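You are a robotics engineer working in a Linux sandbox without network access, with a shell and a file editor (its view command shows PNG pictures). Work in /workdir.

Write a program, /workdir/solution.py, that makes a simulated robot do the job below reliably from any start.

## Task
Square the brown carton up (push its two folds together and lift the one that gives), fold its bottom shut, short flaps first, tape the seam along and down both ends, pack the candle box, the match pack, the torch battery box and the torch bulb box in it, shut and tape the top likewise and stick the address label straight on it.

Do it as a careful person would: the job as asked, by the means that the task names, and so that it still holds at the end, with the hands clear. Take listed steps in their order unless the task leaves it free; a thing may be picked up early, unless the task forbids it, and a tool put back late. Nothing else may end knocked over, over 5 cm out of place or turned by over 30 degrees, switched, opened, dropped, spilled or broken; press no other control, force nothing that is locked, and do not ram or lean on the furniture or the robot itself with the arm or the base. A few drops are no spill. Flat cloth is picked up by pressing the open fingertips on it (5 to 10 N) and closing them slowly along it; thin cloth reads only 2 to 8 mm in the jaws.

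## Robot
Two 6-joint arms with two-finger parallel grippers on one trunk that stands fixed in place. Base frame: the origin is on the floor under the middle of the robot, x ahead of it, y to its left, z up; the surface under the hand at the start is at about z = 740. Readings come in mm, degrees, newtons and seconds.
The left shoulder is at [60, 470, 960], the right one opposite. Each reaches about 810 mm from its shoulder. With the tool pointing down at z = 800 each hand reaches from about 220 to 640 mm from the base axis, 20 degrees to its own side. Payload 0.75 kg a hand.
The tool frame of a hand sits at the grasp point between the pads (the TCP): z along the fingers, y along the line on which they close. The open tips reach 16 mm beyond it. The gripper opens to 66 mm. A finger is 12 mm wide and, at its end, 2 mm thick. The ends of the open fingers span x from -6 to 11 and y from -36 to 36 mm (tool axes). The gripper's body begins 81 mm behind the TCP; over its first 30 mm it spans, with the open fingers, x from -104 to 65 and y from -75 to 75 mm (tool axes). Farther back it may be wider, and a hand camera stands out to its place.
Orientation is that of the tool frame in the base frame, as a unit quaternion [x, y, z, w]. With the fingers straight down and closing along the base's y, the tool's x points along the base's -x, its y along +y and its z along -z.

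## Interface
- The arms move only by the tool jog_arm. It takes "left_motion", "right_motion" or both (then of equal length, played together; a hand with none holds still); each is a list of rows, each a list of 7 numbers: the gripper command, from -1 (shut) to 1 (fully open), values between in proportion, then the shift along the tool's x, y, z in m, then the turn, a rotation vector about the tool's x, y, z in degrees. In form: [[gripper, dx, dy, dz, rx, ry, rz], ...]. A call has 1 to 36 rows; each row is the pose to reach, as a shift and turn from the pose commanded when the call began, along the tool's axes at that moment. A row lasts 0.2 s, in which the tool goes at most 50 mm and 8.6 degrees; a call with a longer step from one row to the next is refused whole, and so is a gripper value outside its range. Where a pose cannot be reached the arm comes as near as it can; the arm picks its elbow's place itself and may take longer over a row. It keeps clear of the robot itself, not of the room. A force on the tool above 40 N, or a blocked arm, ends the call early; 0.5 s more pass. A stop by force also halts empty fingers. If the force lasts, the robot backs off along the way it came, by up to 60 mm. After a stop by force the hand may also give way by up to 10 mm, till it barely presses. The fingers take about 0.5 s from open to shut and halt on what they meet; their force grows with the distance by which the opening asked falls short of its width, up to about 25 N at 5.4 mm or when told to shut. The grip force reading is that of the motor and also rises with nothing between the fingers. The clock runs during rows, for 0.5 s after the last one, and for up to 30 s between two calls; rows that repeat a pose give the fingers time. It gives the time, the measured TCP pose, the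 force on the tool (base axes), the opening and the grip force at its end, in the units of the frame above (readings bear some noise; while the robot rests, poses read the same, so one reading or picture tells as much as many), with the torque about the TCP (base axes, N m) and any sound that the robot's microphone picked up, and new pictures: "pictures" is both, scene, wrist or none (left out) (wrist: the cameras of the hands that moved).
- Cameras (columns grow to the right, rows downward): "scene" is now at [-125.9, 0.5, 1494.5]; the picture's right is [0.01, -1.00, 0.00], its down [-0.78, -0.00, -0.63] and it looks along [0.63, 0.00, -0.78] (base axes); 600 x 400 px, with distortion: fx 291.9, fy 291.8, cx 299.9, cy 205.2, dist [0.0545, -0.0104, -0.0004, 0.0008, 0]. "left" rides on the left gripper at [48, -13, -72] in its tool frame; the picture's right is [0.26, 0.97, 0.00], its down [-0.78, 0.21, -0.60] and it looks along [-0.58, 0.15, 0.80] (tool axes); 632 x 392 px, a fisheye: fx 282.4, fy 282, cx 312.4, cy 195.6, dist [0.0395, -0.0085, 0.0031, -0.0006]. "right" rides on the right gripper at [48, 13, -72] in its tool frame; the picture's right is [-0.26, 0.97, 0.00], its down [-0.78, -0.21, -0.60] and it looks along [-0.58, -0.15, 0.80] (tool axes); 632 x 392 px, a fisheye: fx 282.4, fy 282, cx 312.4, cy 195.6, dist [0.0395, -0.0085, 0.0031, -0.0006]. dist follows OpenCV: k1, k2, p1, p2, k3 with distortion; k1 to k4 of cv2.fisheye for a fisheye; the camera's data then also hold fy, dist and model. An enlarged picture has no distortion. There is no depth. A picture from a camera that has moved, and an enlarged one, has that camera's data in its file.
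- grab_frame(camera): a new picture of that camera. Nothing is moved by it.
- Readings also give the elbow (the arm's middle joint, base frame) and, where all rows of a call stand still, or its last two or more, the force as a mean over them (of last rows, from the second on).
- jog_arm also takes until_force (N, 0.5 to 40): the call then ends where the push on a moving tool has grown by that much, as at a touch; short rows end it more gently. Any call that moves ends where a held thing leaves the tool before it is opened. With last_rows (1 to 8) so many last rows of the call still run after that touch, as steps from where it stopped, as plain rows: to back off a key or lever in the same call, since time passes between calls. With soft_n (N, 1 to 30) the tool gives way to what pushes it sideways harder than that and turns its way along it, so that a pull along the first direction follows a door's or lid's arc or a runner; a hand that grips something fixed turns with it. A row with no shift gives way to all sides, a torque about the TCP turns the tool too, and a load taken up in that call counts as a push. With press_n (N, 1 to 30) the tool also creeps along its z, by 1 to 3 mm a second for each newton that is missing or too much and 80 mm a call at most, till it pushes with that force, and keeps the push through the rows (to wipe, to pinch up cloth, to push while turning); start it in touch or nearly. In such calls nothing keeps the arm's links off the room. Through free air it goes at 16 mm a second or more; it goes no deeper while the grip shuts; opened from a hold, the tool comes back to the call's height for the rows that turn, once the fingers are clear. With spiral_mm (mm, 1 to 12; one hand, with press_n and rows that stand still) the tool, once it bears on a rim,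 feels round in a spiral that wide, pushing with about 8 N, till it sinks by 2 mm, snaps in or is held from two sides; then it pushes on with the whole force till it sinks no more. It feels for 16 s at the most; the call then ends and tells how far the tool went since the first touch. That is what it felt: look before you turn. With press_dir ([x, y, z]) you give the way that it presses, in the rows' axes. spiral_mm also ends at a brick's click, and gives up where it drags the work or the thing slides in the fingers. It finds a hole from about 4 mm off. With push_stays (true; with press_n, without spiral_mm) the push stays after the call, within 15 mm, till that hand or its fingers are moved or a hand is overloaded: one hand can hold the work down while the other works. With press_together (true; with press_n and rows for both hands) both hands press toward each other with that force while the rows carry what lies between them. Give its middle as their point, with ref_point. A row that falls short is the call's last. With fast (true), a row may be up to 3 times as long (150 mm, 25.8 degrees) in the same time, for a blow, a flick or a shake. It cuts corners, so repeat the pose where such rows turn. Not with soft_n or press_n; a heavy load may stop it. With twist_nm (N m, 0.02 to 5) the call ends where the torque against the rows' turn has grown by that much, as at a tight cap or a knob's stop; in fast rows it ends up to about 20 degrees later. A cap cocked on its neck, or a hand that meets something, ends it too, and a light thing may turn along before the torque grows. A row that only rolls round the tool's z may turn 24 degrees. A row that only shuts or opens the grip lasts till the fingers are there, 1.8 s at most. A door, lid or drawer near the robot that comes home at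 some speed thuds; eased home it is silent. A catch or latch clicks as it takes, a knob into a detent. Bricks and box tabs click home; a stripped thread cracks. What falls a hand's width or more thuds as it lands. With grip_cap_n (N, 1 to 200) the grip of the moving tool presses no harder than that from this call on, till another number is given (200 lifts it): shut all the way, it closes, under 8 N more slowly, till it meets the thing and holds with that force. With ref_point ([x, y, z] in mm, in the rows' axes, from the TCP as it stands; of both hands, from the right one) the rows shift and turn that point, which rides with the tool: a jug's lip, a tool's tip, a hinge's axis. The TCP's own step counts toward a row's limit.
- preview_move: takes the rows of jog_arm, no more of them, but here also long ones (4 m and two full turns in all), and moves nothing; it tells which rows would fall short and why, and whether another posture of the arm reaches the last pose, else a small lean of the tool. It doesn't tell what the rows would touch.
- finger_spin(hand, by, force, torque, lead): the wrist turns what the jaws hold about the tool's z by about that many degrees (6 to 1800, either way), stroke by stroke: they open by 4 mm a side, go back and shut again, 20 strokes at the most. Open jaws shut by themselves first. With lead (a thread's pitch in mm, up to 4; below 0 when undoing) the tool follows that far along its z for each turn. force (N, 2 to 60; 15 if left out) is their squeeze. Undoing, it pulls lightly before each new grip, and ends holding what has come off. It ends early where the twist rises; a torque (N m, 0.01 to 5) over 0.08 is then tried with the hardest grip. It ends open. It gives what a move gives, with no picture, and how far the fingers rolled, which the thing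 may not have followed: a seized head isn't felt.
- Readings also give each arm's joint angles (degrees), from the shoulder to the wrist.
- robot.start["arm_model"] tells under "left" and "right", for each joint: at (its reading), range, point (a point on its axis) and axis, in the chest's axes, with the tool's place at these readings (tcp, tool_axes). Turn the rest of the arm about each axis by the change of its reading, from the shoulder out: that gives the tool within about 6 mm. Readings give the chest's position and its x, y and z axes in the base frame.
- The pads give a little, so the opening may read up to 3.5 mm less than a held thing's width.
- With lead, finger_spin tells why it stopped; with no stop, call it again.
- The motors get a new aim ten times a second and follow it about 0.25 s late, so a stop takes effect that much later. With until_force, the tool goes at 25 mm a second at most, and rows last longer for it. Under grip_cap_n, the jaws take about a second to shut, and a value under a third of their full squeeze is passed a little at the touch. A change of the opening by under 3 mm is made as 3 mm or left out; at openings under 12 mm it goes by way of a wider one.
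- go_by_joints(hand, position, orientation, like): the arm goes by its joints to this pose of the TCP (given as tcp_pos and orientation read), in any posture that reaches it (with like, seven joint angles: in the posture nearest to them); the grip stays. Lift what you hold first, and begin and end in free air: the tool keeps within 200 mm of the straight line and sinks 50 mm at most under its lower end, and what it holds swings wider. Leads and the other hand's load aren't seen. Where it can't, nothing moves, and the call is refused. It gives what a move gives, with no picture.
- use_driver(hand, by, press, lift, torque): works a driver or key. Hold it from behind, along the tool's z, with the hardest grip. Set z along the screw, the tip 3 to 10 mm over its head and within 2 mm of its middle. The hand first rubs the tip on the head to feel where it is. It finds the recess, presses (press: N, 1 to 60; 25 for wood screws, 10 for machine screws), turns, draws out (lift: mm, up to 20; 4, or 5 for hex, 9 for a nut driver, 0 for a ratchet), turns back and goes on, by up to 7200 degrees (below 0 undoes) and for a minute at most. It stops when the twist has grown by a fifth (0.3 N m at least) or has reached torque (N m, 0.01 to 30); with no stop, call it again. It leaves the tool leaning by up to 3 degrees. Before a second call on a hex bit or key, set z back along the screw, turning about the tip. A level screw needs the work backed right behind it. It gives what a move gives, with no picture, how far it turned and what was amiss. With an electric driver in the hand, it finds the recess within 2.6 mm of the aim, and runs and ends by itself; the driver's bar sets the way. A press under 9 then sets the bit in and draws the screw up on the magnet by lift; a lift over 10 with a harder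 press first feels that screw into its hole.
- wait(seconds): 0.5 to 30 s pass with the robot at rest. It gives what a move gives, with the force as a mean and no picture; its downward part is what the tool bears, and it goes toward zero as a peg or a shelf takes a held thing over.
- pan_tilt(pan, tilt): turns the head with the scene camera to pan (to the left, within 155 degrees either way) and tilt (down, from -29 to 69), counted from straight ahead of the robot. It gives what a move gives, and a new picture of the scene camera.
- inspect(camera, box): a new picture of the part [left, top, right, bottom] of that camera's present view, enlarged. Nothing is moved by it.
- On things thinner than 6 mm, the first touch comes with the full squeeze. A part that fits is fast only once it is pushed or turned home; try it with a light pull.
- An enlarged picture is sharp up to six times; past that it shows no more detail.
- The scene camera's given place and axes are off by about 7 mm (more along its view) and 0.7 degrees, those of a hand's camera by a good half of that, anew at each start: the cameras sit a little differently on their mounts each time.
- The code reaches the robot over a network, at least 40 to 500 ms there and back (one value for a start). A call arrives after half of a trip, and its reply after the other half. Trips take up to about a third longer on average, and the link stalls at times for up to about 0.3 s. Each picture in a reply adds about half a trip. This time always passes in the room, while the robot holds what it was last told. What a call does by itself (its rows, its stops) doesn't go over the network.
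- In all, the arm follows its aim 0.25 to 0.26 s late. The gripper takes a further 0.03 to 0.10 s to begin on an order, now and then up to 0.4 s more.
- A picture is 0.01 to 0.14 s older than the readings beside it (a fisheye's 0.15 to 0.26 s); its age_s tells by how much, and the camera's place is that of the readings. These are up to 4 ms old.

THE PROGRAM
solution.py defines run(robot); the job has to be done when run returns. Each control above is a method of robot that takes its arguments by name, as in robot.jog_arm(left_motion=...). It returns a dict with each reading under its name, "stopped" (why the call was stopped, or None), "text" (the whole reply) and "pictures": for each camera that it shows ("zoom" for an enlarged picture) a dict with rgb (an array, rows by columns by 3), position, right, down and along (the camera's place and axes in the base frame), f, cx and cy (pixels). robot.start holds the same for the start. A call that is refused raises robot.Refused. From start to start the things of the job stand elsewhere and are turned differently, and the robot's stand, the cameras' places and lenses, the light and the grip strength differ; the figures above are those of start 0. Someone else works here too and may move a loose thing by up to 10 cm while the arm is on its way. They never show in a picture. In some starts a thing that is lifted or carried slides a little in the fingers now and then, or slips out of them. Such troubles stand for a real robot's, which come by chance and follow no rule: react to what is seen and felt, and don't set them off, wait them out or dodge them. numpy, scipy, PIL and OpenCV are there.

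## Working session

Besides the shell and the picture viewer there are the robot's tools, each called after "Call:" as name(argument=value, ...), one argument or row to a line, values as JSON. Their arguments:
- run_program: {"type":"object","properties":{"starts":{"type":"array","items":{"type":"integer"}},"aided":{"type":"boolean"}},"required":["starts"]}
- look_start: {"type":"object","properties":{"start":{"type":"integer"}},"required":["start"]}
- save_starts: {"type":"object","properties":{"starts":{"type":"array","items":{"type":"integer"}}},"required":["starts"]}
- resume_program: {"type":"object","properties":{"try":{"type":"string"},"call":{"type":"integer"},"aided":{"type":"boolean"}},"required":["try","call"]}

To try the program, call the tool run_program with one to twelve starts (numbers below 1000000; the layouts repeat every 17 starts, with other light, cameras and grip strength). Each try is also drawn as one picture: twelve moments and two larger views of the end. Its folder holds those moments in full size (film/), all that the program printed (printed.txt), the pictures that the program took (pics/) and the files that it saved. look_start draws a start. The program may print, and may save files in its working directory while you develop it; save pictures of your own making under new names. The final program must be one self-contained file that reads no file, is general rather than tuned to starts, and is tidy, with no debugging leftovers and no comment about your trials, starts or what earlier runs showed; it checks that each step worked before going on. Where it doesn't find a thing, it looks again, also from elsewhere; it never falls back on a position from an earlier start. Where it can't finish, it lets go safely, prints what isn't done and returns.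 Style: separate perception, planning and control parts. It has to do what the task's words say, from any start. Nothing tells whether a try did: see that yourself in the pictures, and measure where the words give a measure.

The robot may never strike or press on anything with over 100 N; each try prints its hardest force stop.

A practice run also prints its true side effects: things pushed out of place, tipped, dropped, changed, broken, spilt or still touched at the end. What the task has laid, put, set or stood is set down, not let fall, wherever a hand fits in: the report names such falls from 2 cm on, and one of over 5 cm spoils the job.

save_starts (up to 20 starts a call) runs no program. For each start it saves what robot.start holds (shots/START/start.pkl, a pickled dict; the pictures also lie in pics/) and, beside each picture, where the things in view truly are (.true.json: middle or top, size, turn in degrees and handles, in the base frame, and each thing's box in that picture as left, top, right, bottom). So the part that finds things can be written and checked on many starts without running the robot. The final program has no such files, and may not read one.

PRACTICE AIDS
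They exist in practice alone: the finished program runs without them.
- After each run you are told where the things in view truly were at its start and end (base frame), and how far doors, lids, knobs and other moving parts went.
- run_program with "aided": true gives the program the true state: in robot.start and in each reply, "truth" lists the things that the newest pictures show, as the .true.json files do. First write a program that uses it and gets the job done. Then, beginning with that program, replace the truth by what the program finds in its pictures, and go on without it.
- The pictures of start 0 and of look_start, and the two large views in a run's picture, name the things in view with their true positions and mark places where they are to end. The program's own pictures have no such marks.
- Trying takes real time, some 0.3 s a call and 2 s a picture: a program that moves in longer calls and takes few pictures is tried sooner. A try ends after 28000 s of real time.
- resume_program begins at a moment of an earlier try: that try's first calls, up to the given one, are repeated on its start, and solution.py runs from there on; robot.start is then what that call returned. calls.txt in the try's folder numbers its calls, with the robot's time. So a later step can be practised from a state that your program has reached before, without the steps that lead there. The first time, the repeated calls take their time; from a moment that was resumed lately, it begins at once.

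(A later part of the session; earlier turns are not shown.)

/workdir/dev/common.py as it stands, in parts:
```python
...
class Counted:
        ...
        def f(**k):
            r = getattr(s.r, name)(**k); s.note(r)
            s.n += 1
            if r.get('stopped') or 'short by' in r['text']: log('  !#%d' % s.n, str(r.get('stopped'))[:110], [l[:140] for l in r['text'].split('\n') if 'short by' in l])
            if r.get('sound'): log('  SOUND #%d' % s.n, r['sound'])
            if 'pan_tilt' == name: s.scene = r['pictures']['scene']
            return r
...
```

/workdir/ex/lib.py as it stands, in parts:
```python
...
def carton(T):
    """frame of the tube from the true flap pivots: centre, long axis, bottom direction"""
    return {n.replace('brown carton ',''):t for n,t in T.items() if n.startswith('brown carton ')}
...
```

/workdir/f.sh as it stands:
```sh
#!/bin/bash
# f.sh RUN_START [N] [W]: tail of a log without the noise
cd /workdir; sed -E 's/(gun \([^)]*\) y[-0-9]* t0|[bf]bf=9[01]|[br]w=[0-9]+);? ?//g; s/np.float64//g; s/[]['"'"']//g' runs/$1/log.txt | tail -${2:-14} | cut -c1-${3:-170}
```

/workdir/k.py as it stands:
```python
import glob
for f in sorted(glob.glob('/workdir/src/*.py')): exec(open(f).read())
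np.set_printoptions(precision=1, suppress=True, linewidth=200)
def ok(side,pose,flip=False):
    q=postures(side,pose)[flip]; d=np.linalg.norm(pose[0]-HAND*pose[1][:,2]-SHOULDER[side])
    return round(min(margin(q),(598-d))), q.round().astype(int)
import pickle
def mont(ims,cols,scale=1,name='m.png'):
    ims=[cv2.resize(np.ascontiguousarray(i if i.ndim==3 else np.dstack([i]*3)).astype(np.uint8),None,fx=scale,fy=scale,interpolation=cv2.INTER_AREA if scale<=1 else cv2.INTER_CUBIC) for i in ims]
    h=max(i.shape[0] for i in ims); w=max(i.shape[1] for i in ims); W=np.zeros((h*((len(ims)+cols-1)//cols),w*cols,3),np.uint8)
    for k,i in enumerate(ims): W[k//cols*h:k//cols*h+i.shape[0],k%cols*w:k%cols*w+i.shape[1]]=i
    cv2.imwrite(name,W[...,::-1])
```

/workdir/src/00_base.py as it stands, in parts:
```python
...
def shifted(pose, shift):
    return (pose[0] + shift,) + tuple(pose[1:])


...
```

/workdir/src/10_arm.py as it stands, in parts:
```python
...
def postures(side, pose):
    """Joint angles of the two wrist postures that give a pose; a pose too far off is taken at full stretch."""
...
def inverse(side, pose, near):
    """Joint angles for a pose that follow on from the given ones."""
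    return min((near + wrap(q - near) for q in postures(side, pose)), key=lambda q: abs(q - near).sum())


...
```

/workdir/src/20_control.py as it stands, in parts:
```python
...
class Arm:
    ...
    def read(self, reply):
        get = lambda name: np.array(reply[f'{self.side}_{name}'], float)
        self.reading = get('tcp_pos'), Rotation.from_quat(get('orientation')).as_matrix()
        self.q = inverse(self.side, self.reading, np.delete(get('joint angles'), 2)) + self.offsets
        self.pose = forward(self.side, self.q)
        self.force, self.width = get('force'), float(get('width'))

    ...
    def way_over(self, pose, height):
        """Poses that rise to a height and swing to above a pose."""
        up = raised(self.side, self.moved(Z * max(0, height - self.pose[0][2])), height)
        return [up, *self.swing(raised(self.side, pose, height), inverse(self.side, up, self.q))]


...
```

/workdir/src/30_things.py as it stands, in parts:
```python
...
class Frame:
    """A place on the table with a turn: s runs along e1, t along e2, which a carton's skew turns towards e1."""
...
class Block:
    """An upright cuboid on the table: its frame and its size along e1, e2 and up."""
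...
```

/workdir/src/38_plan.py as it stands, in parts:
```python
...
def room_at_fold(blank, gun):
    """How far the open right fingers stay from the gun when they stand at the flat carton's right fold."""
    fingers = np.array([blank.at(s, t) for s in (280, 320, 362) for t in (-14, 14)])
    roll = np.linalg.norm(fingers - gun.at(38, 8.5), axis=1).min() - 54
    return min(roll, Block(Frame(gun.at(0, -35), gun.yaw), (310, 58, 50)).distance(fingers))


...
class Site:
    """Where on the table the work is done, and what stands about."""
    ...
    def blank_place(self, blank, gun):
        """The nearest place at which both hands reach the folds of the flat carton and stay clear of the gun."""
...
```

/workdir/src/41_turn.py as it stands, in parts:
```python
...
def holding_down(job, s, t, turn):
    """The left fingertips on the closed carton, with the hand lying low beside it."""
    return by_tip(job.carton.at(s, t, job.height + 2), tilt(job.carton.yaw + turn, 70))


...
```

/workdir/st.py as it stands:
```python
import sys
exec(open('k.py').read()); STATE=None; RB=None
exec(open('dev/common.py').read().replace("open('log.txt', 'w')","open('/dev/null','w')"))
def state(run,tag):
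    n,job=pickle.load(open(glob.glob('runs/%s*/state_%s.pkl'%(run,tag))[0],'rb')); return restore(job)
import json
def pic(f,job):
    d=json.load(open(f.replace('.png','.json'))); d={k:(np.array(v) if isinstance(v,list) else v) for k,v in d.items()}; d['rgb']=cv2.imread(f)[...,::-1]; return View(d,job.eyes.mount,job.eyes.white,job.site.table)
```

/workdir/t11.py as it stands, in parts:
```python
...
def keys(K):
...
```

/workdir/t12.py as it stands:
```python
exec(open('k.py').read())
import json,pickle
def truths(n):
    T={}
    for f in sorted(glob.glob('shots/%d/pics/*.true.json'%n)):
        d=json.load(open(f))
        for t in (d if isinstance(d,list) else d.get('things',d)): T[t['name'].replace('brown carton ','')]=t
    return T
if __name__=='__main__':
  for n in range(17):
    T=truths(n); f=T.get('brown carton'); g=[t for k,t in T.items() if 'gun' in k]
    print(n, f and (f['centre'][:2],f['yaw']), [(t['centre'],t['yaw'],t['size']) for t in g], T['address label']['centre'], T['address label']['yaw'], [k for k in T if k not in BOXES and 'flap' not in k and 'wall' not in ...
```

```bash
cd /workdir && python3 - <<'E'
import pickle
exec(open('k.py').read())
S=pickle.load(open('sites.pkl','rb'))
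for i,(table,tr) in enumerate(S):
    T=tr if isinstance(tr,dict) else {t['name']:t for t in tr}
    g=T['red tape gun']; c=T['brown carton']; f=T['label feeder']
    gun=Frame(g['centre'],g['yaw']); site=Site(np.float32(table),Block(Frame(f['centre'],f['yaw']),(122,146,76)))
    b=Frame(c['centre'],c['yaw']); p=site.blank_place(b,gun)
    print(i,'edge',site.edge,'gun',np.round(g['centre'][:2]),g['yaw'],'blank',np.round(c['centre'][:2]),c['yaw'],'->',p.centre[:2],p.yaw,'room %.0f'%room_at_fold(p,gun),'feeder',np.round(f['centre'][:2]),f['yaw'],'ymin',table[:,1].min().round())
E
sed -n 120,176p src/38_plan.py; sed -n 75,193p src/39_boxes.py
```

```text
    def carton_blocks(self):
        frame = self.carton or self.work
        return [Block(frame, (240, 170, UPRIGHT + FLAP)), Block(frame, (234, 280, 165))]

    def at_relay(self):
        return [name for name, box in self.boxes.items() if np.linalg.norm(box.frame.centre - self.relay.centre) < 15]

    def relay_places(self, turns):
        return [Frame(self.relay.centre, self.relay.yaw + turn + half) for turn in turns for half in (0, 180)]

    def parking_places(self, name):
        """Free places for a box on the left, the farthest left first, with the box about in line with the left arm."""
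        box, blocks, places = self.boxes[name], self.blocks(name), []
        for y, x, turn in product(range(380, 59, -20), range(260, 561, 20), (0, -30, 30, 60, 90)):
            place = Block(Frame((x, y), azimuth(vec(x, y, 0) - SHOULDER['left']) + 90 + turn), box.size)
            if (self.on_table(place.corners(), 12) and all(place.gap(zone) > 9 for zone in self.zones)
                    and all(place.gap(block) > 27 for block in blocks)):
                places += [place.frame, Frame((x, y), place.frame.yaw + 180)]
                if len(places) > 24:
                    break
        return places

    def plan_relay(self, name):
        return plan_transfer('left', self.boxes[name], self.relay_places((0, -10, 10)),
                             self.blocks(name, *self.at_relay()) + self.carton_blocks())

    def plan_packing(self, name):
        box, options = self.boxes[name], [Grasp('right', end, PACKING[name][3]) for end in (1, -1)]
        return next((grasp for grasp in options if grasp.is_free(grasp.taking(box), self.blocks(name), 0)), None)

    def in_the_way(self):
        """The boxes that lie in a zone or that the standing carton would shut in; one may wait at the relay."""
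        waiting = self.at_relay()
        names = [name for name, box in self.boxes.items()
                 if name not in waiting and any(box.gap(zone) < 0 for zone in self.zones)]
        names = names or [name for name in self.boxes if not self.plan_relay(name)]
        return names + [name for name in waiting if names or name not in LOWER_LAYER]

    def plan_clearing(self, name):
        """Takes a box to the left, or with the right hand to where the left one gets it."""
        box, blocks = self.boxes[name], self.blocks(name)
        plans = [(plan_transfer('left', box, self.parking_places(name), blocks), 0)]
        if not self.at_relay() and all(self.relay_zone.gap(block) > 0 for block in blocks):
            plans.append((plan_transfer('right', box, self.relay_places((0, -20, 20, -45, 45, 90)), blocks), 20))
        plans = [(plan[0].cost() + detour, index, plan) for index, (plan, detour) in enumerate(plans) if plan]
        return min(plans)[2] if plans else None

    def plan_drag(self, name):
        """For a box that no hand can take: the side whose hand can slide it nearer, and the shift; or None."""
        box, blocks = self.boxes[name], self.blocks(name)
        for length, turn, side in product((90, 60, 35), (0, -20, 20, -40, 40, -60, 60), SHOULDER):
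            shift = heading(azimuth(SHOULDER[side] - box.frame.centre) + turn) * length
            way = [Block(Frame(box.frame.centre + shift * k, box.frame.yaw), box.size) for k in np.linspace(0, 1, 7)]
            if all(freedom(side, shifted(dragging(side, step), Z * 30)) > 0 and clearance(side, dragging(side, step), blocks) > 5
                   and all(step.gap(block) >= min(10, box.gap(block)) for block in blocks) for step in way):
                return side, shift
        return None
        return False
    control.travel(arm, shifted(grasp.taking(box), Z * 70), job.travel_height, 1)
    control.reach({arm: [shifted(grasp.taking(box), Z * 35)]}, within=1.5, speed=15)
    if not control.move({arm: [grasp.taking(box)]}, speed=8, free=False) and arm.error()[2] < 6:
        control.move({arm: [(*grasp.taking(box), -1), drawn_in(arm.side, grasp.holding(box))]},
                     speed=4, turn=3, free=False, pause=6, grip_cap_n=BOX_GRIP)
        arms('took ' + name, arm)
        if holds(arm, box):
            return True
    control.grip(arm, 1)
    control.lift_off(arm, Z * 70)
    control.park(arm)
    job.see_box(name)
    return False


def carry(job, arm, box, pose, height):
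    """Brings the held box over a pose at this height and sets it down there; returns whether it arrived."""
    control = job.control
    way = arm.way_over(pose, height)
    control.move({arm: way}, speed=22)
    if not holds(arm, box) or np.linalg.norm(arm.pose[0] - way[-1][0]) > 20:
        control.grip(arm, 1)
        return False
    control.reach({arm: [shifted(pose, Z * min(60, height - pose[0][2]))]}, within=1.5, speed=15)
    control.move({arm: [shifted(pose, Z * 15)]}, speed=10, free=False)
    control.move({arm: [pose]}, speed=5, free=False, pause=1); arms('set', arm)
    arrived = holds(arm, box) and abs(arm.error()[2]) < 14
    control.grip(arm, min(1, (box.size[0] + 7) / 33 - 1))
    control.move({arm: [shifted(arm.goal, Z * 45)]}, speed=10, free=False)
    return arrived


def transfer(job, name, grasp, place):
    """Tries to move a box to another place on the table."""
    site, arm = job.site, getattr(job.control, grasp.side)
    if not take_box(job, name, grasp):
        return
    box, there = site.boxes[name], Block(place, site.boxes[name].size)
    way = [Block(box.frame.towards(place, k), (box.size[1], box.size[1], 1)) for k in np.linspace(0, 1, 9)]
    height = 95 if any(site.feeder.gap(step) < 0 for step in way) else 55
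    pose = shifted(grasp.holding(there), Z * 1)
    site.boxes[name] = there
    if not carry(job, arm, box, pose, pose[0][2] + height):
        job.control.park(arm)
        job.see_box(name)


def drag_box(job, name):
    """Slides a box under the fingertips to where a hand may take it."""
    control, (side, shift) = job.control, job.site.plan_drag(name)
    arm, box = getattr(control, side), job.site.boxes[name]
    control.park(control.other(arm))
    control.travel(arm, shifted(dragging(side, box), Z * 30), job.travel_height, -1)
    if job.see_box(name).frame.is_near(box.frame, 10, 20) and not control.is_parked(arm):
        control.reach({arm: [shifted(dragging(side, box), Z * 10)]})
        control.press(arm, 4)
        control.shift(arm, shift, speed=8, free=False)
        control.lift_off(arm, Z * 80)
        job.site.boxes[name] = Block(Frame(box.frame.centre + shift, box.frame.yaw), box.size)
        job.see_box(name)


def move_aside(job, names):
    """Moves one of these boxes, if one can be moved."""
    site = job.site
    for name in names:
        if site.plan_clearing(name):
            return transfer(job, name, *site.plan_clearing(name))
    for name in names:
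        if name not in site.at_relay() and site.plan_drag(name):
            return drag_box(job, name)
    raise Failed(f'the {names[0]} cannot be moved out of the way')


def clear_work_place(job):
    """Moves the boxes that lie where the carton will be handled."""
    for _ in range(14):
        names = job.site.in_the_way()
        if not names:
            return job.control.park(job.control.right, job.control.left)
        move_aside(job, sorted(names, key=lambda name: -job.site.boxes[name].frame.centre[1]))
    raise Failed('the work place could not be cleared')


def put_in(job, name, grasp):
    """Tries to lower a box into the carton with the right hand; returns whether it is in."""
    control, arm, (s, t, support, _) = job.control, job.control.right, PACKING[name]
    if not take_box(job, name, grasp):
        return False
    carton, box = job.see_standing(held=True), job.site.boxes[name]
    place = Frame(carton.at(s, t), carton.yaw + 90 - 90 * grasp.end)
    pose = shifted(grasp.holding(Block(place, box.size)), Z * (support + 3))
    arrived = carry(job, arm, box, pose, TABLE + UPRIGHT + FLAP + 50)
    control.park(arm, height=990); peek(carton.at(0, 0, 60), 45); log(name, ii(carton.local(vec(*RB.truth[name]['centre']))), RB.truth[name]['yaw'] - carton.yaw, RB.truth[name]['tilt']) if name in RB.truth else 0
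    if not arrived:
        job.see_box(name)
    return arrived


def pack_box(job, name):
    """The left hand brings a box within reach of the right one, which packs it."""
    site = job.site
    for _ in range(10):
        site.carton = job.carton
        if site.plan_packing(name):
            if put_in(job, name, site.plan_packing(name)):
                del site.boxes[name]
                return
        elif site.plan_relay(name):
            transfer(job, name, *site.plan_relay(name))
        else:
            move_aside(job, [name])
    raise Failed(f'the {name} did not get into the carton')


def pack(job):
    for name in sorted(PACKING, key=lambda name: (name not in LOWER_LAYER, name not in job.site.at_relay())):
        pack_box(job, name)Traceback (most recent call last):
  File "<stdin>", line 6, in <module>
KeyError: 'red tape gun'
```

```bash
cd /workdir && python3 - <<'E'
import pickle
exec(open('k.py').read())
S=pickle.load(open('sites.pkl','rb'))
print(type(S[0][1]), S[0][1].keys() if isinstance(S[0][1],dict) else S[0][1])
E
head -30 t8.py
```

```text
<class 'dict'> dict_keys(['brown carton', 'candle box', 'inside', 'match pack', 'torch battery box', 'torch bulb box', 'address label', 'back bottom flap', 'back wall', 'back top flap', 'front bottom flap', 'left bottom flap', 'left wall', 'label feeder', 'front top flap', 'left top flap'])
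exec(open('t12.py').read().split("if __name__")[0])
import time,sys
rng=np.random.default_rng(int(sys.argv[1]) if len(sys.argv)>1 else 0)
def table(n):
    c=dict(pickle.load(open('shots/%d/start.pkl'%n,'rb'))['pictures']['scene']); K=np.array([[c['f'],0,c['cx']],[0,c['f'],c['cy']],[0,0,1]]); c['rgb']=cv2.undistort(c['rgb'],K,c.pop('dist'))
    e=object.__new__(Eyes); e.white=np.ones(3); e.turn=lambda *a:0; e.look=lambda *a:View(c,np.zeros(6),e.white); Eyes.__init__(e,None); return e.table_top()
for n in range(17):
    T=truths(n); L=T['address label']; F=Frame(L['centre'],L['yaw']); t0=time.time()
    site=Site(table(n),Block(Frame(F.at(0,14),F.yaw),(122,146,76)))
    for k in BOXES:
        if k in T: site.boxes[k]=Block(Frame(T[k]['centre']+rng.normal(0,2,3),T[k]['yaw']),BOXES[k])
    o=['%d %d'%(site.work.centre[0],max(y for y in range(600) if site.on_table([(400,y)],0)))]
    for _ in range(12):
        names=sorted(site.in_the_way(),key=lambda k:-site.boxes[k].frame.centre[1])
        if not names: break
        k=next((k for k in names if site.plan_clearing(k)),None)
        if k is None:
            k=next((k for k in names if k not in site.at_relay() and site.plan_drag(k)),None)
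            if k is None: o.append('STUCK %s'%[(k,site.boxes[k].frame.centre[:2],round(site.boxes[k].frame.yaw)) for k in names]); break
            sd,sh=site.plan_drag(k); site.boxes[k].frame.centre+=sh; o.append('DRAG %s %s%s'%(k.split()[-2][:4],sd[0],sh[:2])); continue
        g,pl=site.plan_clearing(k); site.boxes[k]=Block(pl,BOXES[k]); o.append('%s:%s%d/%d/%d>%d,%d'%(k.split()[-2][:4],g.side[0],g.lean,g.turn,g.cant,*pl.centre[:2]))
    for k in sorted(PACKING,key=lambda k:k not in site.at_relay()):
        if k not in site.boxes: continue
        p=site.plan_relay(k)
        if not p: o.append('NORELAY '+k); del site.boxes[k]; continue
        b=Block(p[1],BOXES[k]); del site.boxes[k]
        if not any(g.is_free(g.taking(b),site.blocks()+site.carton_blocks(),0) for g in [Grasp('right',e,PACKING[k][3]) for e in(1,-1)]): o.append('NORIGHT '+k)
    print(n,' '.join(o),'%.0fs'%(time.time()-t0))
```

```bash
cd /workdir && ls shots/0 shots/0/pics; grep -h "^gun" runs/09[89]*/log.txt runs/10*/log.txt -H | sed 's/runs\///; s/log.txt//' | sort -t_ -k2 | awk '{print $1,$2,$3}' | sed -E 's/^[0-9]+_//; s/\.[0-9]+$//' | sort -u | head -40; python3 - <<'E'
import json,glob
for n in range(17):
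    T={}
    for f in glob.glob('shots/%d/pics/*.true.json'%n):
        d=json.load(open(f)); d=d if isinstance(d,list) else d.get('things',d)
        for t in d: T[t['name']]=t
    g=[(k,[round(x) for x in t['centre']],t['yaw']) for k,t in T.items() if 'gun' in k]
    c=T['brown carton']
    print(n,g,[round(x) for x in c['centre']],c['yaw'])
E
```

```text
shots/0:
pics
start.pkl

shots/0/pics:
000_left.json
000_left.png
000_left.true.json
000_right.json
000_right.png
000_right.true.json
000_scene.json
000_scene.png
000_scene.true.json
start10/:gun (449,-586,740) -18
start11/:gun (450,-579,740) 12
start12/:gun (513,-527,740) -3
start13/:gun (487,-670,740) 140
start15/:gun (406,-489,740) 12
start5/:gun (425,-583,740) 18
start7/:gun (441,-628,740) -7
start9/:gun (534,-667,740) 140
0 [] [440, -270, 742] -90.0Traceback (most recent call last):
  File "<stdin>", line 8, in <module>
KeyError: 'brown carton'
```

```bash
cd /workdir && python3 - <<'E'
import json,glob
for n in range(17):
    T={}
    for f in glob.glob('shots/%d/pics/*.true.json'%n):
        d=json.load(open(f)); d=d if isinstance(d,list) else d.get('things',d)
        for t in d: T[t['name']]=t
    g=[(k,[round(x) for x in t['centre']],t['yaw']) for k,t in T.items() if 'gun' in k]
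    c=T.get('brown carton')
    print(n,g,c and ([round(x) for x in c['centre']],c['yaw']))
E
grep -h "^work" runs/10[0-2]*/log.txt | sort -u | head -12
```

```text
0 [] ([440, -270, 742], -90.0)
1 [] None
2 [] ([360, -188, 742], -84.0)
3 [] ([440, -270, 742], -90.0)
4 [('red tape gun', [454, -713, 769], 5.0)] None
5 [] None
6 [] None
7 [] ([330, -265, 742], -90.0)
8 [] ([386, -202, 742], -76.0)
9 [] ([440, -270, 742], -90.0)
10 [] ([394, -195, 742], -96.0)
11 [('red tape gun', [462, -585, 769], 13.0)] ([311, -217, 742], -70.0)
12 [] ([402, -144, 742], -60.0)
13 [] ([390, -270, 742], -90.0)
14 [] None
15 [] ([333, -149, 742], -56.0)
16 [] None
work [ 355. -190.  740.] [  201.7 -1034.4] [989.1 342.4]
work [ 355. -190.  740.] [  231.  -1029.1] [1012.   329.4]
work [ 355. -190.  740.] [  242.5 -1033.5] [1030.7  340.1]
work [ 355. -190.  740.] [  243.3 -1083. ] [1021.4  283.4]
work [ 355. -190.  740.] [  243.7 -1028.7] [1022.8  334.9]
work [ 355. -190.  740.] [ 185.3 -973.9] [949.5 378.8]
work [ 355. -190.  740.] [ 185.5 -973.6] [949.8 379.5]
work [ 355. -190.  740.] [ 185.7 -973.5] [950.  379.7]
work [ 355. -190.  740.] [ 188.5 -983.5] [962.7 379.1]
work [ 355. -190.  740.] [ 188.5 -984.5] [961.8 378.6]
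work [ 355. -190.  740.] [ 188.8 -983.6] [964.1 379.4]
work [ 355. -190.  740.] [ 192.4 -980.8] [967.6 382.8]
```

```bash
cd /workdir && ./f.sh 102_start5 12 220; cat src/41_turn.py; cat src/60_run.py
```

```text
   roll 134 -57 -40 -> 129.9 -53.3 y 1.2 (-5,16,-4) w 22.0
   #413  btf=1; carton (296,-248,871) y-43 t90; lbf=91; lw=89; gun (172,-19,1095) y-43 t90; rbf=92; 
   #418 see carton (358,-187,-43,1,88,88,90,90,1) q0.98 0.01 | carton (296,-248,871) y-43 t90; ftf=1; lbf=91; gun (541,-370,1095) y137 t90; rbf=92; 
gaps ((0.0), (1.0)) ((0.0), (1.0))
#423 laid r p(397,-616,770) e(2,0,2) F(-4,4,4) w21.7
   #426 see tape gun (427,-587,17) q0.66 0.03 | (426,-588,769) 19.0 t0
== tape_seam @427
   #428 see carton (358,-187,-43,1,88,88,90,90,2) q0.98 0.01 | carton (296,-248,871) y-43 t90; ftf=1; lbf=91; rbf=92; 
OOPS #430 an arm stayed 37 mm off its place (None) < reach:347 < hold_down:1563 < pinch_corner:1588 < lay_over:1607
   #431 oops carton (296,-248,871) y-43 t90; ftf=1; lbf=91; lw=89; rbf=92; 
   #432 end carton (296,-248,871) y-43 t90; ftf=1; lbf=91; lw=89; rbf=92; 
FAIL Failed(an arm stayed 37 mm off its place (None)) < reach:347 < hold_down:1563 < pinch_corner:1588 < lay_over:1607 < turn_over:1620


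# ------------------------------------------------- steps: turning the carton

def rolled(frame, angle, length, clearance=0):
    """Middle and axes of a tube of this length that is rolled away from the robot over its long edges."""
    height = HALF_WIDE * abs(sin(angle)) + length / 2 * abs(cos(angle)) + clearance
    return frame.at(0, 0, height), rot(Z, frame.yaw) @ rot(X, -angle)


def quarter_turn(start, end, first, length):
    return [rolled(start.towards(end, k), first + 90 * k, length, 8 if k < 1 else 2) for k in np.linspace(0, 1, 10)[1:]]


def stand_up(job, length=TUBE):
    """Pinches the upper near flap of the lying carton and rolls it up onto its far end at the work place."""
    control, arm = job.control, job.control.right

    def hand(body, dip, back=0):
        R = body[1] @ rot(X, -dip)
        return body[0] + body[1] @ vec(0, 1 - HALF_WIDE, FLAP - length / 2) - (48 + back) * R[:, 2], R

    for _ in range(4):
        before = job.carton
        lying = Frame(before.at(80 * cos(job.opening), 0), before.yaw)
        body = rolled(lying, 90, length)
        control.travel(arm, hand(body, 16, 70), TABLE + 220, 1)
        if not job.see_lying(LyingModel(length)).is_near(before, 6, 4):
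            continue
        control.reach({arm: [hand(body, 16, 70)]})
        control.move({arm: [hand(body, 16)]}, speed=10, free=False, pause=1)
        if control.pinch(arm):
            break
        control.grip(arm, 1)
        control.go({arm: [hand(body, 16, 70)]})
    else:
        raise Failed('the flap of the lying carton was missed')
    path = quarter_turn(lying, job.site.work, 90, length)
    control.go({arm: [hand(body, dip) for body, dip in zip(path, np.linspace(14, 0, 9))]}, speed=12, turn=5, free=False); arms('stood', arm)
    control.grip(arm, 0)
    control.lift_off(arm, Z * 80)
    job.carton = Frame(job.site.work.centre, job.site.work.yaw, 90 - job.opening)
    job.height, job.flaps, job.travel_height = length - FLAP, dict.fromkeys(WALLS, 0), TABLE + length + 50
    job.see_standing()


def holding_down(job, s, t, turn):
    """The left fingertips on the closed carton, with the hand lying low beside it."""
    return by_tip(job.carton.at(s, t, job.height + 2), tilt(job.carton.yaw + turn, 70))


def hold_down(job, pose, force):
    control, arm = job.control, job.control.left
    control.travel(arm, shifted(pose, Z * 45), pose[0][2] + 50, -1)
    control.reach({arm: [shifted(pose, Z * 16)]})
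    control.press(arm, force)
    if abs(arm.pose[0][2] - pose[0][2] - 4) > 12:
        raise Failed('the left hand did not come to rest on the carton')


def let_go(job):
    """The left hand leaves the top of the carton."""
    arm = job.control.left
    job.control.lift_off(arm, Z * 50)
    job.control.go({arm: arm.swing(PARKED['left'])}, speed=35, turn=8)


def at_corner(body, length, s=108, back=0, slant=40):
    """The right hand at the right end of the near flap that the carton stands on."""
    R = body[1] @ tilt(180, 90 - slant)
    return body[0] + body[1] @ vec(s, 1 - HALF_WIDE, 30 - length / 2) - back * R[:, 2], R


def pinch_corner(job, length):
    """The inner finger has to push the short flap aside, so the left hand holds the carton in line with it.
    A near flap that leans inward locks the short one; swaying the carton on it bends it out again."""
    control, left, right = job.control, job.control.left, job.control.right
    for sways in ((3,), (20, 8), (28, 14), (20, 0)):
        job.see_standing()
        hold_down(job, holding_down(job, -60, -50, -22), 20)
        control.go({left: [shifted(left.goal, job.carton.e2 * sway) for sway in sways]}, speed=2, free=False); log('sway', tnow())
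        body = rolled(job.see_standing(held=True), 0, length)
        outside = at_corner(body, length, 150, 15)
        control.travel(right, outside, TABLE + 150, 0)
        control.reach({right: [outside]}, speed=15)
        control.move({right: [at_corner(body, length, s) for s in (140, 103)]}, speed=5, free=False, pause=1); arms('in', right, left); log(tnow())
        if control.pinch(right):
            job.see_standing(held=True)
            return let_go(job)
        control.grip(right, 0)
        control.go({right: [outside]})
        control.lift_off(left, Z * 50)
    raise Failed('the end of the near flap was missed')


def lay_over(job, lying, length):
    """Rolls the carton from its open end onto its back."""
    control, arm = job.control, job.control.right
    pinch_corner(job, length)
    path = quarter_turn(job.carton, lying, 0, length)
    control.go({arm: [at_corner(body, length) for body in path]}, speed=12, turn=5, free=False)
    control.grip(arm, .3)
    away = at_corner(path[-1], length, 121, 45, 20)
    control.go({arm: [away, shifted(away, Z * 60)]}, speed=15, turn=8)
    job.carton, job.opening = Frame(lying.at(-20, 0), lying.yaw), 90
    job.see_lying(LyingModel(length, (3, .5)))


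def turn_over(job):
    """Turns the carton from its open end onto its taped one."""
    length = job.height + 2
    lay_over(job, Frame(job.site.work.centre + (10, -10, 0), -75), length)
    stand_up(job, length)


# ------------------------------------------------------------- the whole job

def retreat(job):
    """Both hands let go and get out of the way."""
    control = job.control
    for arm in (control.left, control.right):
        if control.is_parked(arm):
            continue
        control.grip(arm, min(1, (arm.width + 20) / 33 - 1))
        control.move({arm: [arm.moved(Z * 60 - arm.pose[1][:, 2] * 30)]}, speed=12)
        control.move({arm: arm.way_over(PARKED[arm.side], 1060)}, speed=35, turn=8)
        if not control.is_parked(arm):
            control.unwind(arm, PARKED[arm.side])


def attempt(job, step, tries=3):
    """Does a step; after a mishap the hands withdraw and it goes on from how the carton is then found."""
    for left_over in reversed(range(tries)):
        try:
            return step(job)
        except (Failed, job.control.robot.Refused):
            oops()
            if not left_over:
                raise
        retreat(job)
        if job.height:
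            job.see_standing()
```

```bash
cd /workdir && cat src/42_flaps.py; cat src/55_label.py
```

```text
# ------------------------------------------------------------- steps: flaps

# Stations of the fingertips as they push a flap: its angle, how far up it and how far off its outer face.
SHORT_FOLD = (20, 68, 5), (40, 66, 5), (60, 60, 5), (80, 52, 5), (100, 50, 5), (114, 48, 5), (85, 48, 10), (50, 50, 60)
LONG_FOLD = (10, 68, 6), (25, 66, 6), (40, 62, 6), (55, 58, 6), (70, 55, 6), (88, 52, 6)
FLARE = (0, 54, -7), (-18, 54, -7), (-36, 54, -7), (-52, 54, -7), (-66, 54, -7), (-78, 54, -7), (-42, 54, -15)


class Push:
    """How a hand pushes a flap: its axes by the flap's angle, and its place along the crease."""

    def __init__(self, job, arm, side, axes, aside=0, grip=-1):
        self.job, self.arm, self.side, self.axes, self.aside, self.grip = job, arm, side, axes, aside, grip
        self.tip = TIP + Y * 16.5 * (grip + 1)
        self.moment = 230 if WALLS[side][0] else 330        # N mm with which the flap resists

    def pose(self, angle, radius, off):
        crease, out, along = self.job.carton.crease(self.side, self.job.height)
        return by_tip(on_flap(crease + self.aside * along, out, angle, radius, off), self.axes(angle), self.tip)

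    def way(self, angle, radius, off):
        """The way in which the fingertips push at a station; shorter while the crease is still elastic."""
        out = self.job.carton.crease(self.side, 0)[1]
        bent = np.interp(angle - self.job.flaps[self.side], (-60, -10, 20), (-1, -.4, 1)) * (abs(off) < 8)
        return -(out * cos(angle) + Z * sin(angle)) * bent

    def reaction(self, angle, radius, off):
        """The force with which the other hand backs the carton. It eases off early: pushed back while
        it is pressed down, the carton would fold under the flap that it stands on."""
        out = self.job.carton.crease(self.side, 0)[1]
        return -out * (.8 * self.way(angle, radius, off) @ out * self.moment / radius + .6 * (angle > 60))


class Fork(Push):
    """A hand that has a flap between its jaws and turns with it; it leans along the crease."""

    def __init__(self, job, arm, side, lean=0, aside=0):
        def axes(angle):
            _, out, along = job.carton.crease(side, 0)
            return rot(np.cross(out, Z), 1.1 * angle) @ tilt(azimuth(along), lean)

        super().__init__(job, arm, side, axes, aside)
        self.grip = .5

    def pose(self, angle, radius, off=0):
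        return super().pose(angle, radius, 0)


def come_to_flaps(job, stations):
    """The hands come over their stations, {push: station}, look again and go down to them."""
    control = job.control

    def over(push):
        return raised(push.arm.side, push.pose(*stations[push]), job.travel_height)

    for _ in range(4):
        before = job.carton
        for push in stations:
            control.travel(push.arm, over(push), job.travel_height, push.grip)
        if job.see_standing().is_near(before, 15, 8):
            break
    for push in stations:
        if control.is_parked(push.arm):
            control.travel(push.arm, over(push), job.travel_height)
    control.reach({push.arm: [over(push), push.pose(*station)] for push, station in stations.items()}, speed=15)


def pinch_flap(job, fork, radius):
    control, arm = job.control, fork.arm
    for _ in range(3):
        come_to_flaps(job, {fork: (job.flaps[fork.side], 100, 0)})
        control.move({arm: [fork.pose(job.flaps[fork.side], radius, 0)]}, speed=10, free=False)
        if control.pinch(arm):
            return
        control.grip(arm, fork.grip)
    raise Failed(f'the {fork.side} flap was missed')


def align(job, mm=18, degrees=6):
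    """Brings the open carton back to the work place by an upright flap, if it has strayed."""
    control, arm, work = job.control, job.control.right, job.site.work
    sides = [side for side in ('right', 'near', 'left') if abs(job.flaps[side]) < 15]
    for _ in range(3):
        if job.carton.is_near(work, mm, degrees) or not sides:
            return
        control.park(control.left)
        fork = Fork(job, arm, sides[0])
        pinch_flap(job, fork, 51)
        job.carton = Frame(work.centre, work.yaw + np.clip(work.yaw - job.carton.yaw, -2, 2), job.carton.skew)
        control.go({arm: [fork.pose(job.flaps[fork.side], 51)]}, speed=8, turn=2, free=False, pause=1)
        control.grip(arm, .3)
        control.lift_off(arm, Z * 80)
        job.see_standing()


def require_in_place(job):
    if not job.carton.is_near(job.site.work, 38, 10):
        raise Failed('the carton has strayed from the work place')


def push_flaps(job, pushes, stations, backing=None):
    """Takes hands through stations, pushing harder until they keep up; another arm may back the carton meanwhile."""
    for station in stations:
        poses = {push.arm: push.pose(*station) for push in pushes}
        for _ in range(4):
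            for push in pushes:
                push.arm.push = push.way(*station) * push.moment / station[1], push.tip
            if backing:
                backing.push = pushes[0].reaction(*station), TIP
            job.control.track(poses, backing, speed=8); log('  ', ii(station), [round(p.moment) for p in pushes], [(ii(job.carton.local(a.pose[0]) - job.carton.local(p[0])), round(a.force[2])) for a, p in (poses | ({backing: backing.goal} if backing else {})).items()], tnow())
            misses = [poses[push.arm][0] - push.arm.pose[0] for push in pushes]
            lags = [miss @ push.way(*station) for push, miss in zip(pushes, misses)]
            for push, lag in zip(pushes, lags):
                push.moment = np.clip(push.moment + 8 * lag, 170, 520)
            if max(lags) < 6:
                break
        if max(lags) > 18 or max(abs(miss[2]) for miss in misses) > 26:
            raise Failed(f'the {pushes[np.argmax(lags)].side} flap does not give')


def lock_tube(job):
    """A push on a flap would shear the open tube flat. Bent inward in the jaws, the first flap holds it square."""
    control, arm = job.control, job.control.right
    fork = Fork(job, arm, 'right')
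    pinch_flap(job, fork, 51)
    control.go({arm: [shifted(fork.pose(angle, 51, 0), Z * -angle / 15) for angle in (10, 20, 30, 44, 44, 44, 30, 20)]},
               turn=4, free=False)
    control.grip(arm, .3)
    control.go({arm: [fork.pose(20, 115, 0)]})
    job.flaps['right'] = 20


def straddling(job, side, height, width, outside):
    """The right hand with a short wall between its fingers, the outer one so far outside it."""
    crease, out, along = job.carton.crease(side, job.height)
    point = crease + out * (outside - width / 2) + 28 * along + height * Z
    return *by_tip(point, tilt(job.carton.yaw + 90, 25)), width / 33 - 1


@contextmanager
def creasing(job, side):
    """The right jaws take a wall and its half-folded flap between them and close; once they leave, the flap stays level."""
    control, arm = job.control, job.control.right
    arm.push = -4 * Z, TIP
    control.go({arm: [straddling(job, side, 0, 66, 17), straddling(job, side, -12, 66, 15), straddling(job, side, -30, 66, 6)]},
               speed=6, free=False); arms('crease', arm)
    if arm.error()[2] > 12:
        raise Failed(f'the fingers did not get round the {side} wall')
    for width in (40, 27, 21):
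        control.move({arm: [straddling(job, side, -30, width, 2)]}, speed=8, free=False, pause=1)
    arms('crease', arm); peek(job.carton.at(0, 0, job.height), 60)
    job.flaps[side] = 88
    try:
        yield
    finally:
        arm.push = None
        control.move({arm: [straddling(job, side, -30, 60, 6)]}, free=False, pause=2)
        control.move({arm: [straddling(job, side, 110, 66, 8)]}, speed=15, free=False)


def straddle(job, side):
    control, arm = job.control, job.control.right
    control.travel(arm, straddling(job, side, 110, 66, 15), job.travel_height, 1)
    job.see_standing(held=True)
    control.reach({arm: [straddling(job, side, height, 66, 15) for height in (110, 45)]}, speed=15)


def left_push(job):
    lean = 46 if job.flaps['near'] > -20 else 25     # the hand must pass over upright long flaps
    return Push(job, job.control.left, 'left', lambda _: tilt(min(job.carton.yaw, job.site.work.yaw + 4), lean, 180), 22)


def fold_right_flap(job):
    """The left fingers keep the carton from sliding."""
    control, left, backstop = job.control, job.control.left, left_push(job)
    push = Push(job, control.right, 'right', lambda _: tilt(job.carton.yaw + 90, 25), 28, grip=1)
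    come_to_flaps(job, {push: (min(job.flaps['right'], 10), 68, 30), backstop: (0, 68, 30)})
    control.go({left: [backstop.pose(0, 28, 14), backstop.pose(4, 28, 5)]}, speed=10, free=False)
    push_flaps(job, [push], SHORT_FOLD[:4], backing=left)
    control.go({left: [backstop.pose(0, 68, 40)]})
    job.see_standing(held=True, right=80)


def fold_left_flap(job):
    """The right jaws keep the carton from sliding."""
    control, push = job.control, left_push(job)
    job.see_standing(held=True)
    require_in_place(job)
    job.flaps['left'] = 0
    if control.is_parked(push.arm):
        control.travel(push.arm, push.pose(0, 68, 40), job.travel_height, -1)
    control.reach({push.arm: [push.pose(0, 68, 20)]})
    push_flaps(job, [push], SHORT_FOLD)
    job.flaps['left'] = 70
    control.park(push.arm)
    job.see_standing(held=True)


def fold_short_flaps(job):
    align(job)
    if job.flaps['left'] < 60:
        if job.flaps['right'] < 84:
            fold_right_flap(job)
        else:
            straddle(job, 'right')
        with creasing(job, 'right'):
            fold_left_flap(job)
    straddle(job, 'left')
    with creasing(job, 'left'):
        if job.control.right.width > 27:
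            raise Failed('the left flap met something inside the carton')


def close_long_flaps(job):
    """The left jaws keep the carton at the work place by its far flap while the right hand folds the near one.
    Then the left fingers fold the far flap, spread over the seam and hold both."""
    control, left, right = job.control, job.control.left, job.control.right
    fork = Fork(job, left, 'far', 46, -46)
    first = Push(job, right, 'near', lambda angle: tilt(job.carton.yaw + 90, np.interp(angle, (-40, 25), (10, 35)), -90), 8)
    second = Push(job, left, 'far', lambda _: tilt(job.carton.yaw - 20, 52), -35)
    align(job, 35, 10)
    control.park(right)
    pinch_flap(job, fork, 56)
    control.go({left: [fork.pose(job.flaps['far'] * share, 56, 0) for share in (.75, .5, .25, 0)]}, turn=4, free=False)
    job.carton = job.site.work
    control.reach({left: [fork.pose(0, 56, 0)]}, speed=6, turn=2)
    job.flaps['far'], flared = 0, job.flaps['near']
    control.travel(right, first.pose(flared, 68, 40), job.travel_height, -1)
    job.see_standing(held=True)
    push_flaps(job, [first], [(angle, 68, 6) for angle in np.arange(flared - 5, 0, 18)] + [*LONG_FOLD], backing=left)
    control.press(right, 12)
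    control.grip(left, 1)
    control.go({left: [fork.pose(0, 105, 0), (*second.pose(0, 105, 50), -1), second.pose(0, 64, 50)]}, speed=15)
    job.see_standing(held=True, near=90)
    push_flaps(job, [second], [(-10, 68, 6), *LONG_FOLD])
    control.press(left, 5); arms('pressed', left, right); log(job.carton.local(left.point()), job.carton.local(right.point()))
    carton, R = job.see_standing(held=True, far=90), second.axes(90)
    across = R[:, 1] * np.sign(R[:, 1] @ carton.e2)
    middle = left.point() - across * carton.local(left.point())[1] / (across @ carton.e2)
    left.push = -4 * Z, TIP
    control.go({left: [(*by_tip(middle, rot(np.cross(across, Z), -8) @ R), .5)]}, speed=5, free=False, pause=3)
    control.go({left: [by_tip(middle, R)]}, free=False)
    control.press(left, 14); arms('hold', left); log(job.carton.local(left.point()))
    control.lift_off(right, Z * 80 - carton.e2 * 20)
    control.park(right)
    job.see_standing(held=True)


def flare(job):
    """Bends both long top flaps outward at once, so that a hand fits between them."""
    control, left, right = job.control, job.control.left, job.control.right
    fork = Fork(job, left, 'far', 45, -25)
    push = Push(job, right, 'near', lambda _: tilt(job.carton.yaw + 90, 25), -22)
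    align(job)
    control.park(right)
    pinch_flap(job, fork, 54)
    require_in_place(job)
    control.go({left: [fork.pose(0, 54)]}, turn=4, free=False)
    control.travel(right, push.pose(0, 54, -35), job.travel_height, -1)
    push_flaps(job, [push, fork], FLARE)
    control.grip(left, .3)
    control.go({right: [push.pose(-30, 100, -25), push.pose(-20, 150, -25)], left: [fork.pose(-40, 105), fork.pose(-10, 140)]}, speed=15)
    control.park(left)
    job.see_standing(near=-42, far=-42)
    if max(job.flaps['near'], job.flaps['far']) > -24:
        raise Failed('the top flaps did not stay open')
    align(job)




# -------------------------------------------------------------- steps: label

LABEL_HELD = -40        # the fingertips' place along the label, whose first 23 mm stand out over the feeder


class LabelGrasp:
    """The left jaws above and below the near end of a label; the hand dips towards it and may be turned aside."""

    def __init__(self, turn, dip):
        self.turn, self.dip = turn, dip

    def pose(self, label, height, back=0, nose_up=0):
        R = rot(label.e1, nose_up) @ tilt(label.yaw + 90 + self.turn, 90 - self.dip, -90)
        return by_tip(label.at(0, LABEL_HELD - back, height), R)


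def label_spot(carton):
    """The label lies along the carton, as the leaflet shows it."""
    return Frame(carton.at(0, 28), carton.yaw - 90)


def plan_label_grasp(label, carton):
    def merit(grasp):
        taking = [grasp.pose(label, LABEL[2], back) for back in (0, 45)]
        reach = min(freedom('left', pose) for pose in (*taking, grasp.pose(label_spot(carton), UPRIGHT + 60, 0, 10)))
        room = min(clearance('left', pose, [Block(carton, (240, 170, UPRIGHT + 5))]) for pose in taking)
        return min(3 * reach, room, 15) - abs(grasp.turn) / 10 - grasp.dip / 10

    return max((LabelGrasp(*choice) for choice in product((0, -5, -10, -15, -20), (20, 27, 34))), key=merit)


def take_label(job):
    control, arm = job.control, job.control.left
    control.park(arm)
    job.label = job.see(LabelModel(), job.label)
    for _ in range(4):
        before, grasp = job.label, plan_label_grasp(job.label, job.carton); log('grasp', grasp.turn, grasp.dip)
        control.travel(arm, grasp.pose(before, LABEL[2], 45), TABLE + 240, .2)
        job.label = job.see(LabelModel(), before)
        if control.is_parked(arm) or not job.label.is_near(before, 10, 6):
            continue
        control.reach({arm: [grasp.pose(job.label, LABEL[2], 45)]}, within=1.5)
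        control.move({arm: [grasp.pose(job.label, LABEL[2])]}, speed=8, free=False, pause=1)
        control.grip(arm, -1, 5, grip_cap_n=FULL_GRIP); arms('shut', arm); peek(job.label.at(0, 0, 75), 35)
        control.go({arm: [grasp.pose(job.label, LABEL[2] + up, back) for up, back in ((10, 3), (30, 15), (60, 40), (150, 50))]},
                   speed=8, free=False); arms('up', arm); peek(arm.point() + job.label.e2 * 40, 35); tlabel(job)
        job.label_grasp = grasp
        return
    raise Failed('the label could not be taken')


def pressing_label(job, s):
    return by_tip(label_spot(job.carton).at(0, s, job.height + 2), tilt(job.carton.yaw + 180, 20))


def lay_label(job):
    control, left, right, grasp = job.control, job.control.left, job.control.right, job.label_grasp
    spot, top = label_spot(job.see_standing(held=True)), job.height + 2
    control.travel(left, grasp.pose(spot, top + 75, -9, 10), TABLE + 230)
    control.reach({left: [grasp.pose(spot, top + 75, -9, 10)]}, within=1.5); peek(spot.at(0, 0, top + 30), 35); tlabel(job)
    for angle in (25, 17, 9, 0):
        control.go({left: [grasp.pose(spot, top + 4 + 97 * sin(angle), 97 * (cos(angle) - 1), .55 * angle - 4)]}, speed=5, free=False)
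        arms('lay', left); peek(spot.at(0, 0, top + 10), 35); tlabel(job)
    control.travel(right, shifted(pressing_label(job, 20), Z * 40), TABLE + 220, .6)
    control.reach({right: [shifted(pressing_label(job, 20), Z * 16)]})
    control.press(right, 10); peek(spot.at(0, 0, top + 10), 35); tlabel(job)
    control.go({left: [(*shifted(left.goal, Z * 3), -.75)]}, free=False, pause=4); arms('open', left); peek(spot.at(0, 0, top + 10), 35); tlabel(job)
    control.go({left: [shifted(left.goal, spot.e2 * -40)]}, free=False, speed=5); arms('out', left); peek(spot.at(0, 0, top + 10), 35); tlabel(job)
    control.lift_off(left, Z * 50 - spot.e2 * 30)
    control.park(left)
    for s in (-15, -45, 45):
        control.lift_off(right, Z * 25); peek(spot.at(0, 0, top + 10), 35); tlabel(job)
        control.reach({right: [shifted(pressing_label(job, s), Z * up) for up in (25, 12)]})
        control.press(right, 10)
    control.lift_off(right, Z * 60)
    control.park(right); peek(spot.at(0, 0, top + 10), 35); tlabel(job)
```

```bash
cd /workdir && ls runs/102_start5 | grep -v jpg; sed -n '428,433p' runs/102_start5/calls.txt | cut -c1-300; python3 - <<'E'
exec(open('st.py').read())
job=state('102_start5','tape_seam'); a=job.control.left
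print(a.q, a.offsets, a.trim)
pose=holding_down(job,-60,-50,-22)
way=a.way_over(shifted(pose,Z*45),pose[0][2]+50)+[shifted(pose,Z*45),shifted(pose,Z*16),pose]
q=a.q
for p in way:
    q=inverse('left',p,q); print(p[0],q)
print(postures('left',pose))
for run in ('102_start11',):
  job=state(run,'tape_seam'); print(job.carton.centre,job.carton.yaw,job.control.left.offsets, postures('left',holding_down(job,-60,-50,-22)))
  print(postures('left',holding_down(job,5,54,-47)))
E
```

```text
calls.txt
film
film.png
log.txt
pics
printed.txt
solution.py
state_clear_work_place.pkl
state_close_long_flaps.pkl
state_fold_short_flaps.pkl
state_lock_tube.pkl
state_square_up.pkl
state_stand_up.pkl
state_surveyed.pkl
state_tape_seam.pkl
428 782.3 s inspect
429 789.1 s jog_arm
430 790.5 s jog_arm
431 790.9 s inspect
432 791.4 s inspect
[ 11.5 -29.2 125.    4.2  59.5  -9.7] [ 0.7  0.2 -0.3 -2.4 -0.5 -4.5] [-0.4 -0.7  0.3  0.5 -0.  -0.3]
[ 339.3  400.3 1039.8] [ 11.5 -29.2 125.    4.2  59.5  -9.7]
[ 333.8  352.8 1035. ] [ 19.  -29.9 127.9   7.8  52.7 -11.2]
[ 328.3  305.3 1030.1] [ 26.7 -28.9 130.2  10.9  44.7 -12.3]
[ 322.8  257.8 1025.3] [ 34.1 -26.4 131.5  14.   35.8 -13.8]
[ 317.3  210.4 1020.5] [ 41.  -22.2 131.7  17.6  26.5 -16.2]
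[ 311.8  162.9 1015.6] [ 47.3 -16.8 130.7  23.2  17.4 -21. ]
[ 306.3  115.4 1010.8] [ 52.8 -10.5 128.3  35.3   9.2 -32.4]
[ 300.7   67.9 1006. ] [ 57.6  -3.6 124.4  82.5   3.5 -79.1]
[ 295.2   20.4 1001.1] [  61.8    3.6  119.   163.4    5.  -159.6]
[289.7 -27.1 996.3] [  65.5   10.8  112.1  186.3    8.1 -182.2]
[284.2 -74.6 991.5] [  68.8   18.1  103.7  200.5    9.8 -196.2]
[ 278.7 -122.1  986.7] [  71.7   25.7   93.5  217.3   10.1 -213. ]
[ 273.2 -169.6  981.8] [  74.2   33.8   81.1  242.9   10.1 -239.2]
[ 273.2 -169.6  976.8] [  74.2   34.2   81.4  239.4   10.4 -235.7]
[ 273.2 -169.6  947.8] [  74.2   36.9   82.8  224.1   12.9 -220. ]
[ 273.2 -169.6  931.8] [  74.2   38.5   83.3  218.3   14.5 -214.2]
[array([  74.2,   38.5,   83.3, -141.7,   14.5,  145.8]), array([ 74.2,  38.5,  83.3,  38.3, -14.5, -34.2])]
[ 363.7 -192.7  740. ] -41.60156212213572 [-1.   0.1  0.5  2.7  1.6  1.3] [array([  74.2,   40.1,   80. , -134.4,   14. ,  138.9]), array([ 74.2,  40.1,  80. ,  45.6, -14. , -41.1])]
[array([  51.4,   48.7,   63.5,   86.6,   34.7, -100.4]), array([ 51.4,  48.7,  63.5, -93.4, -34.7,  79.6])]
```

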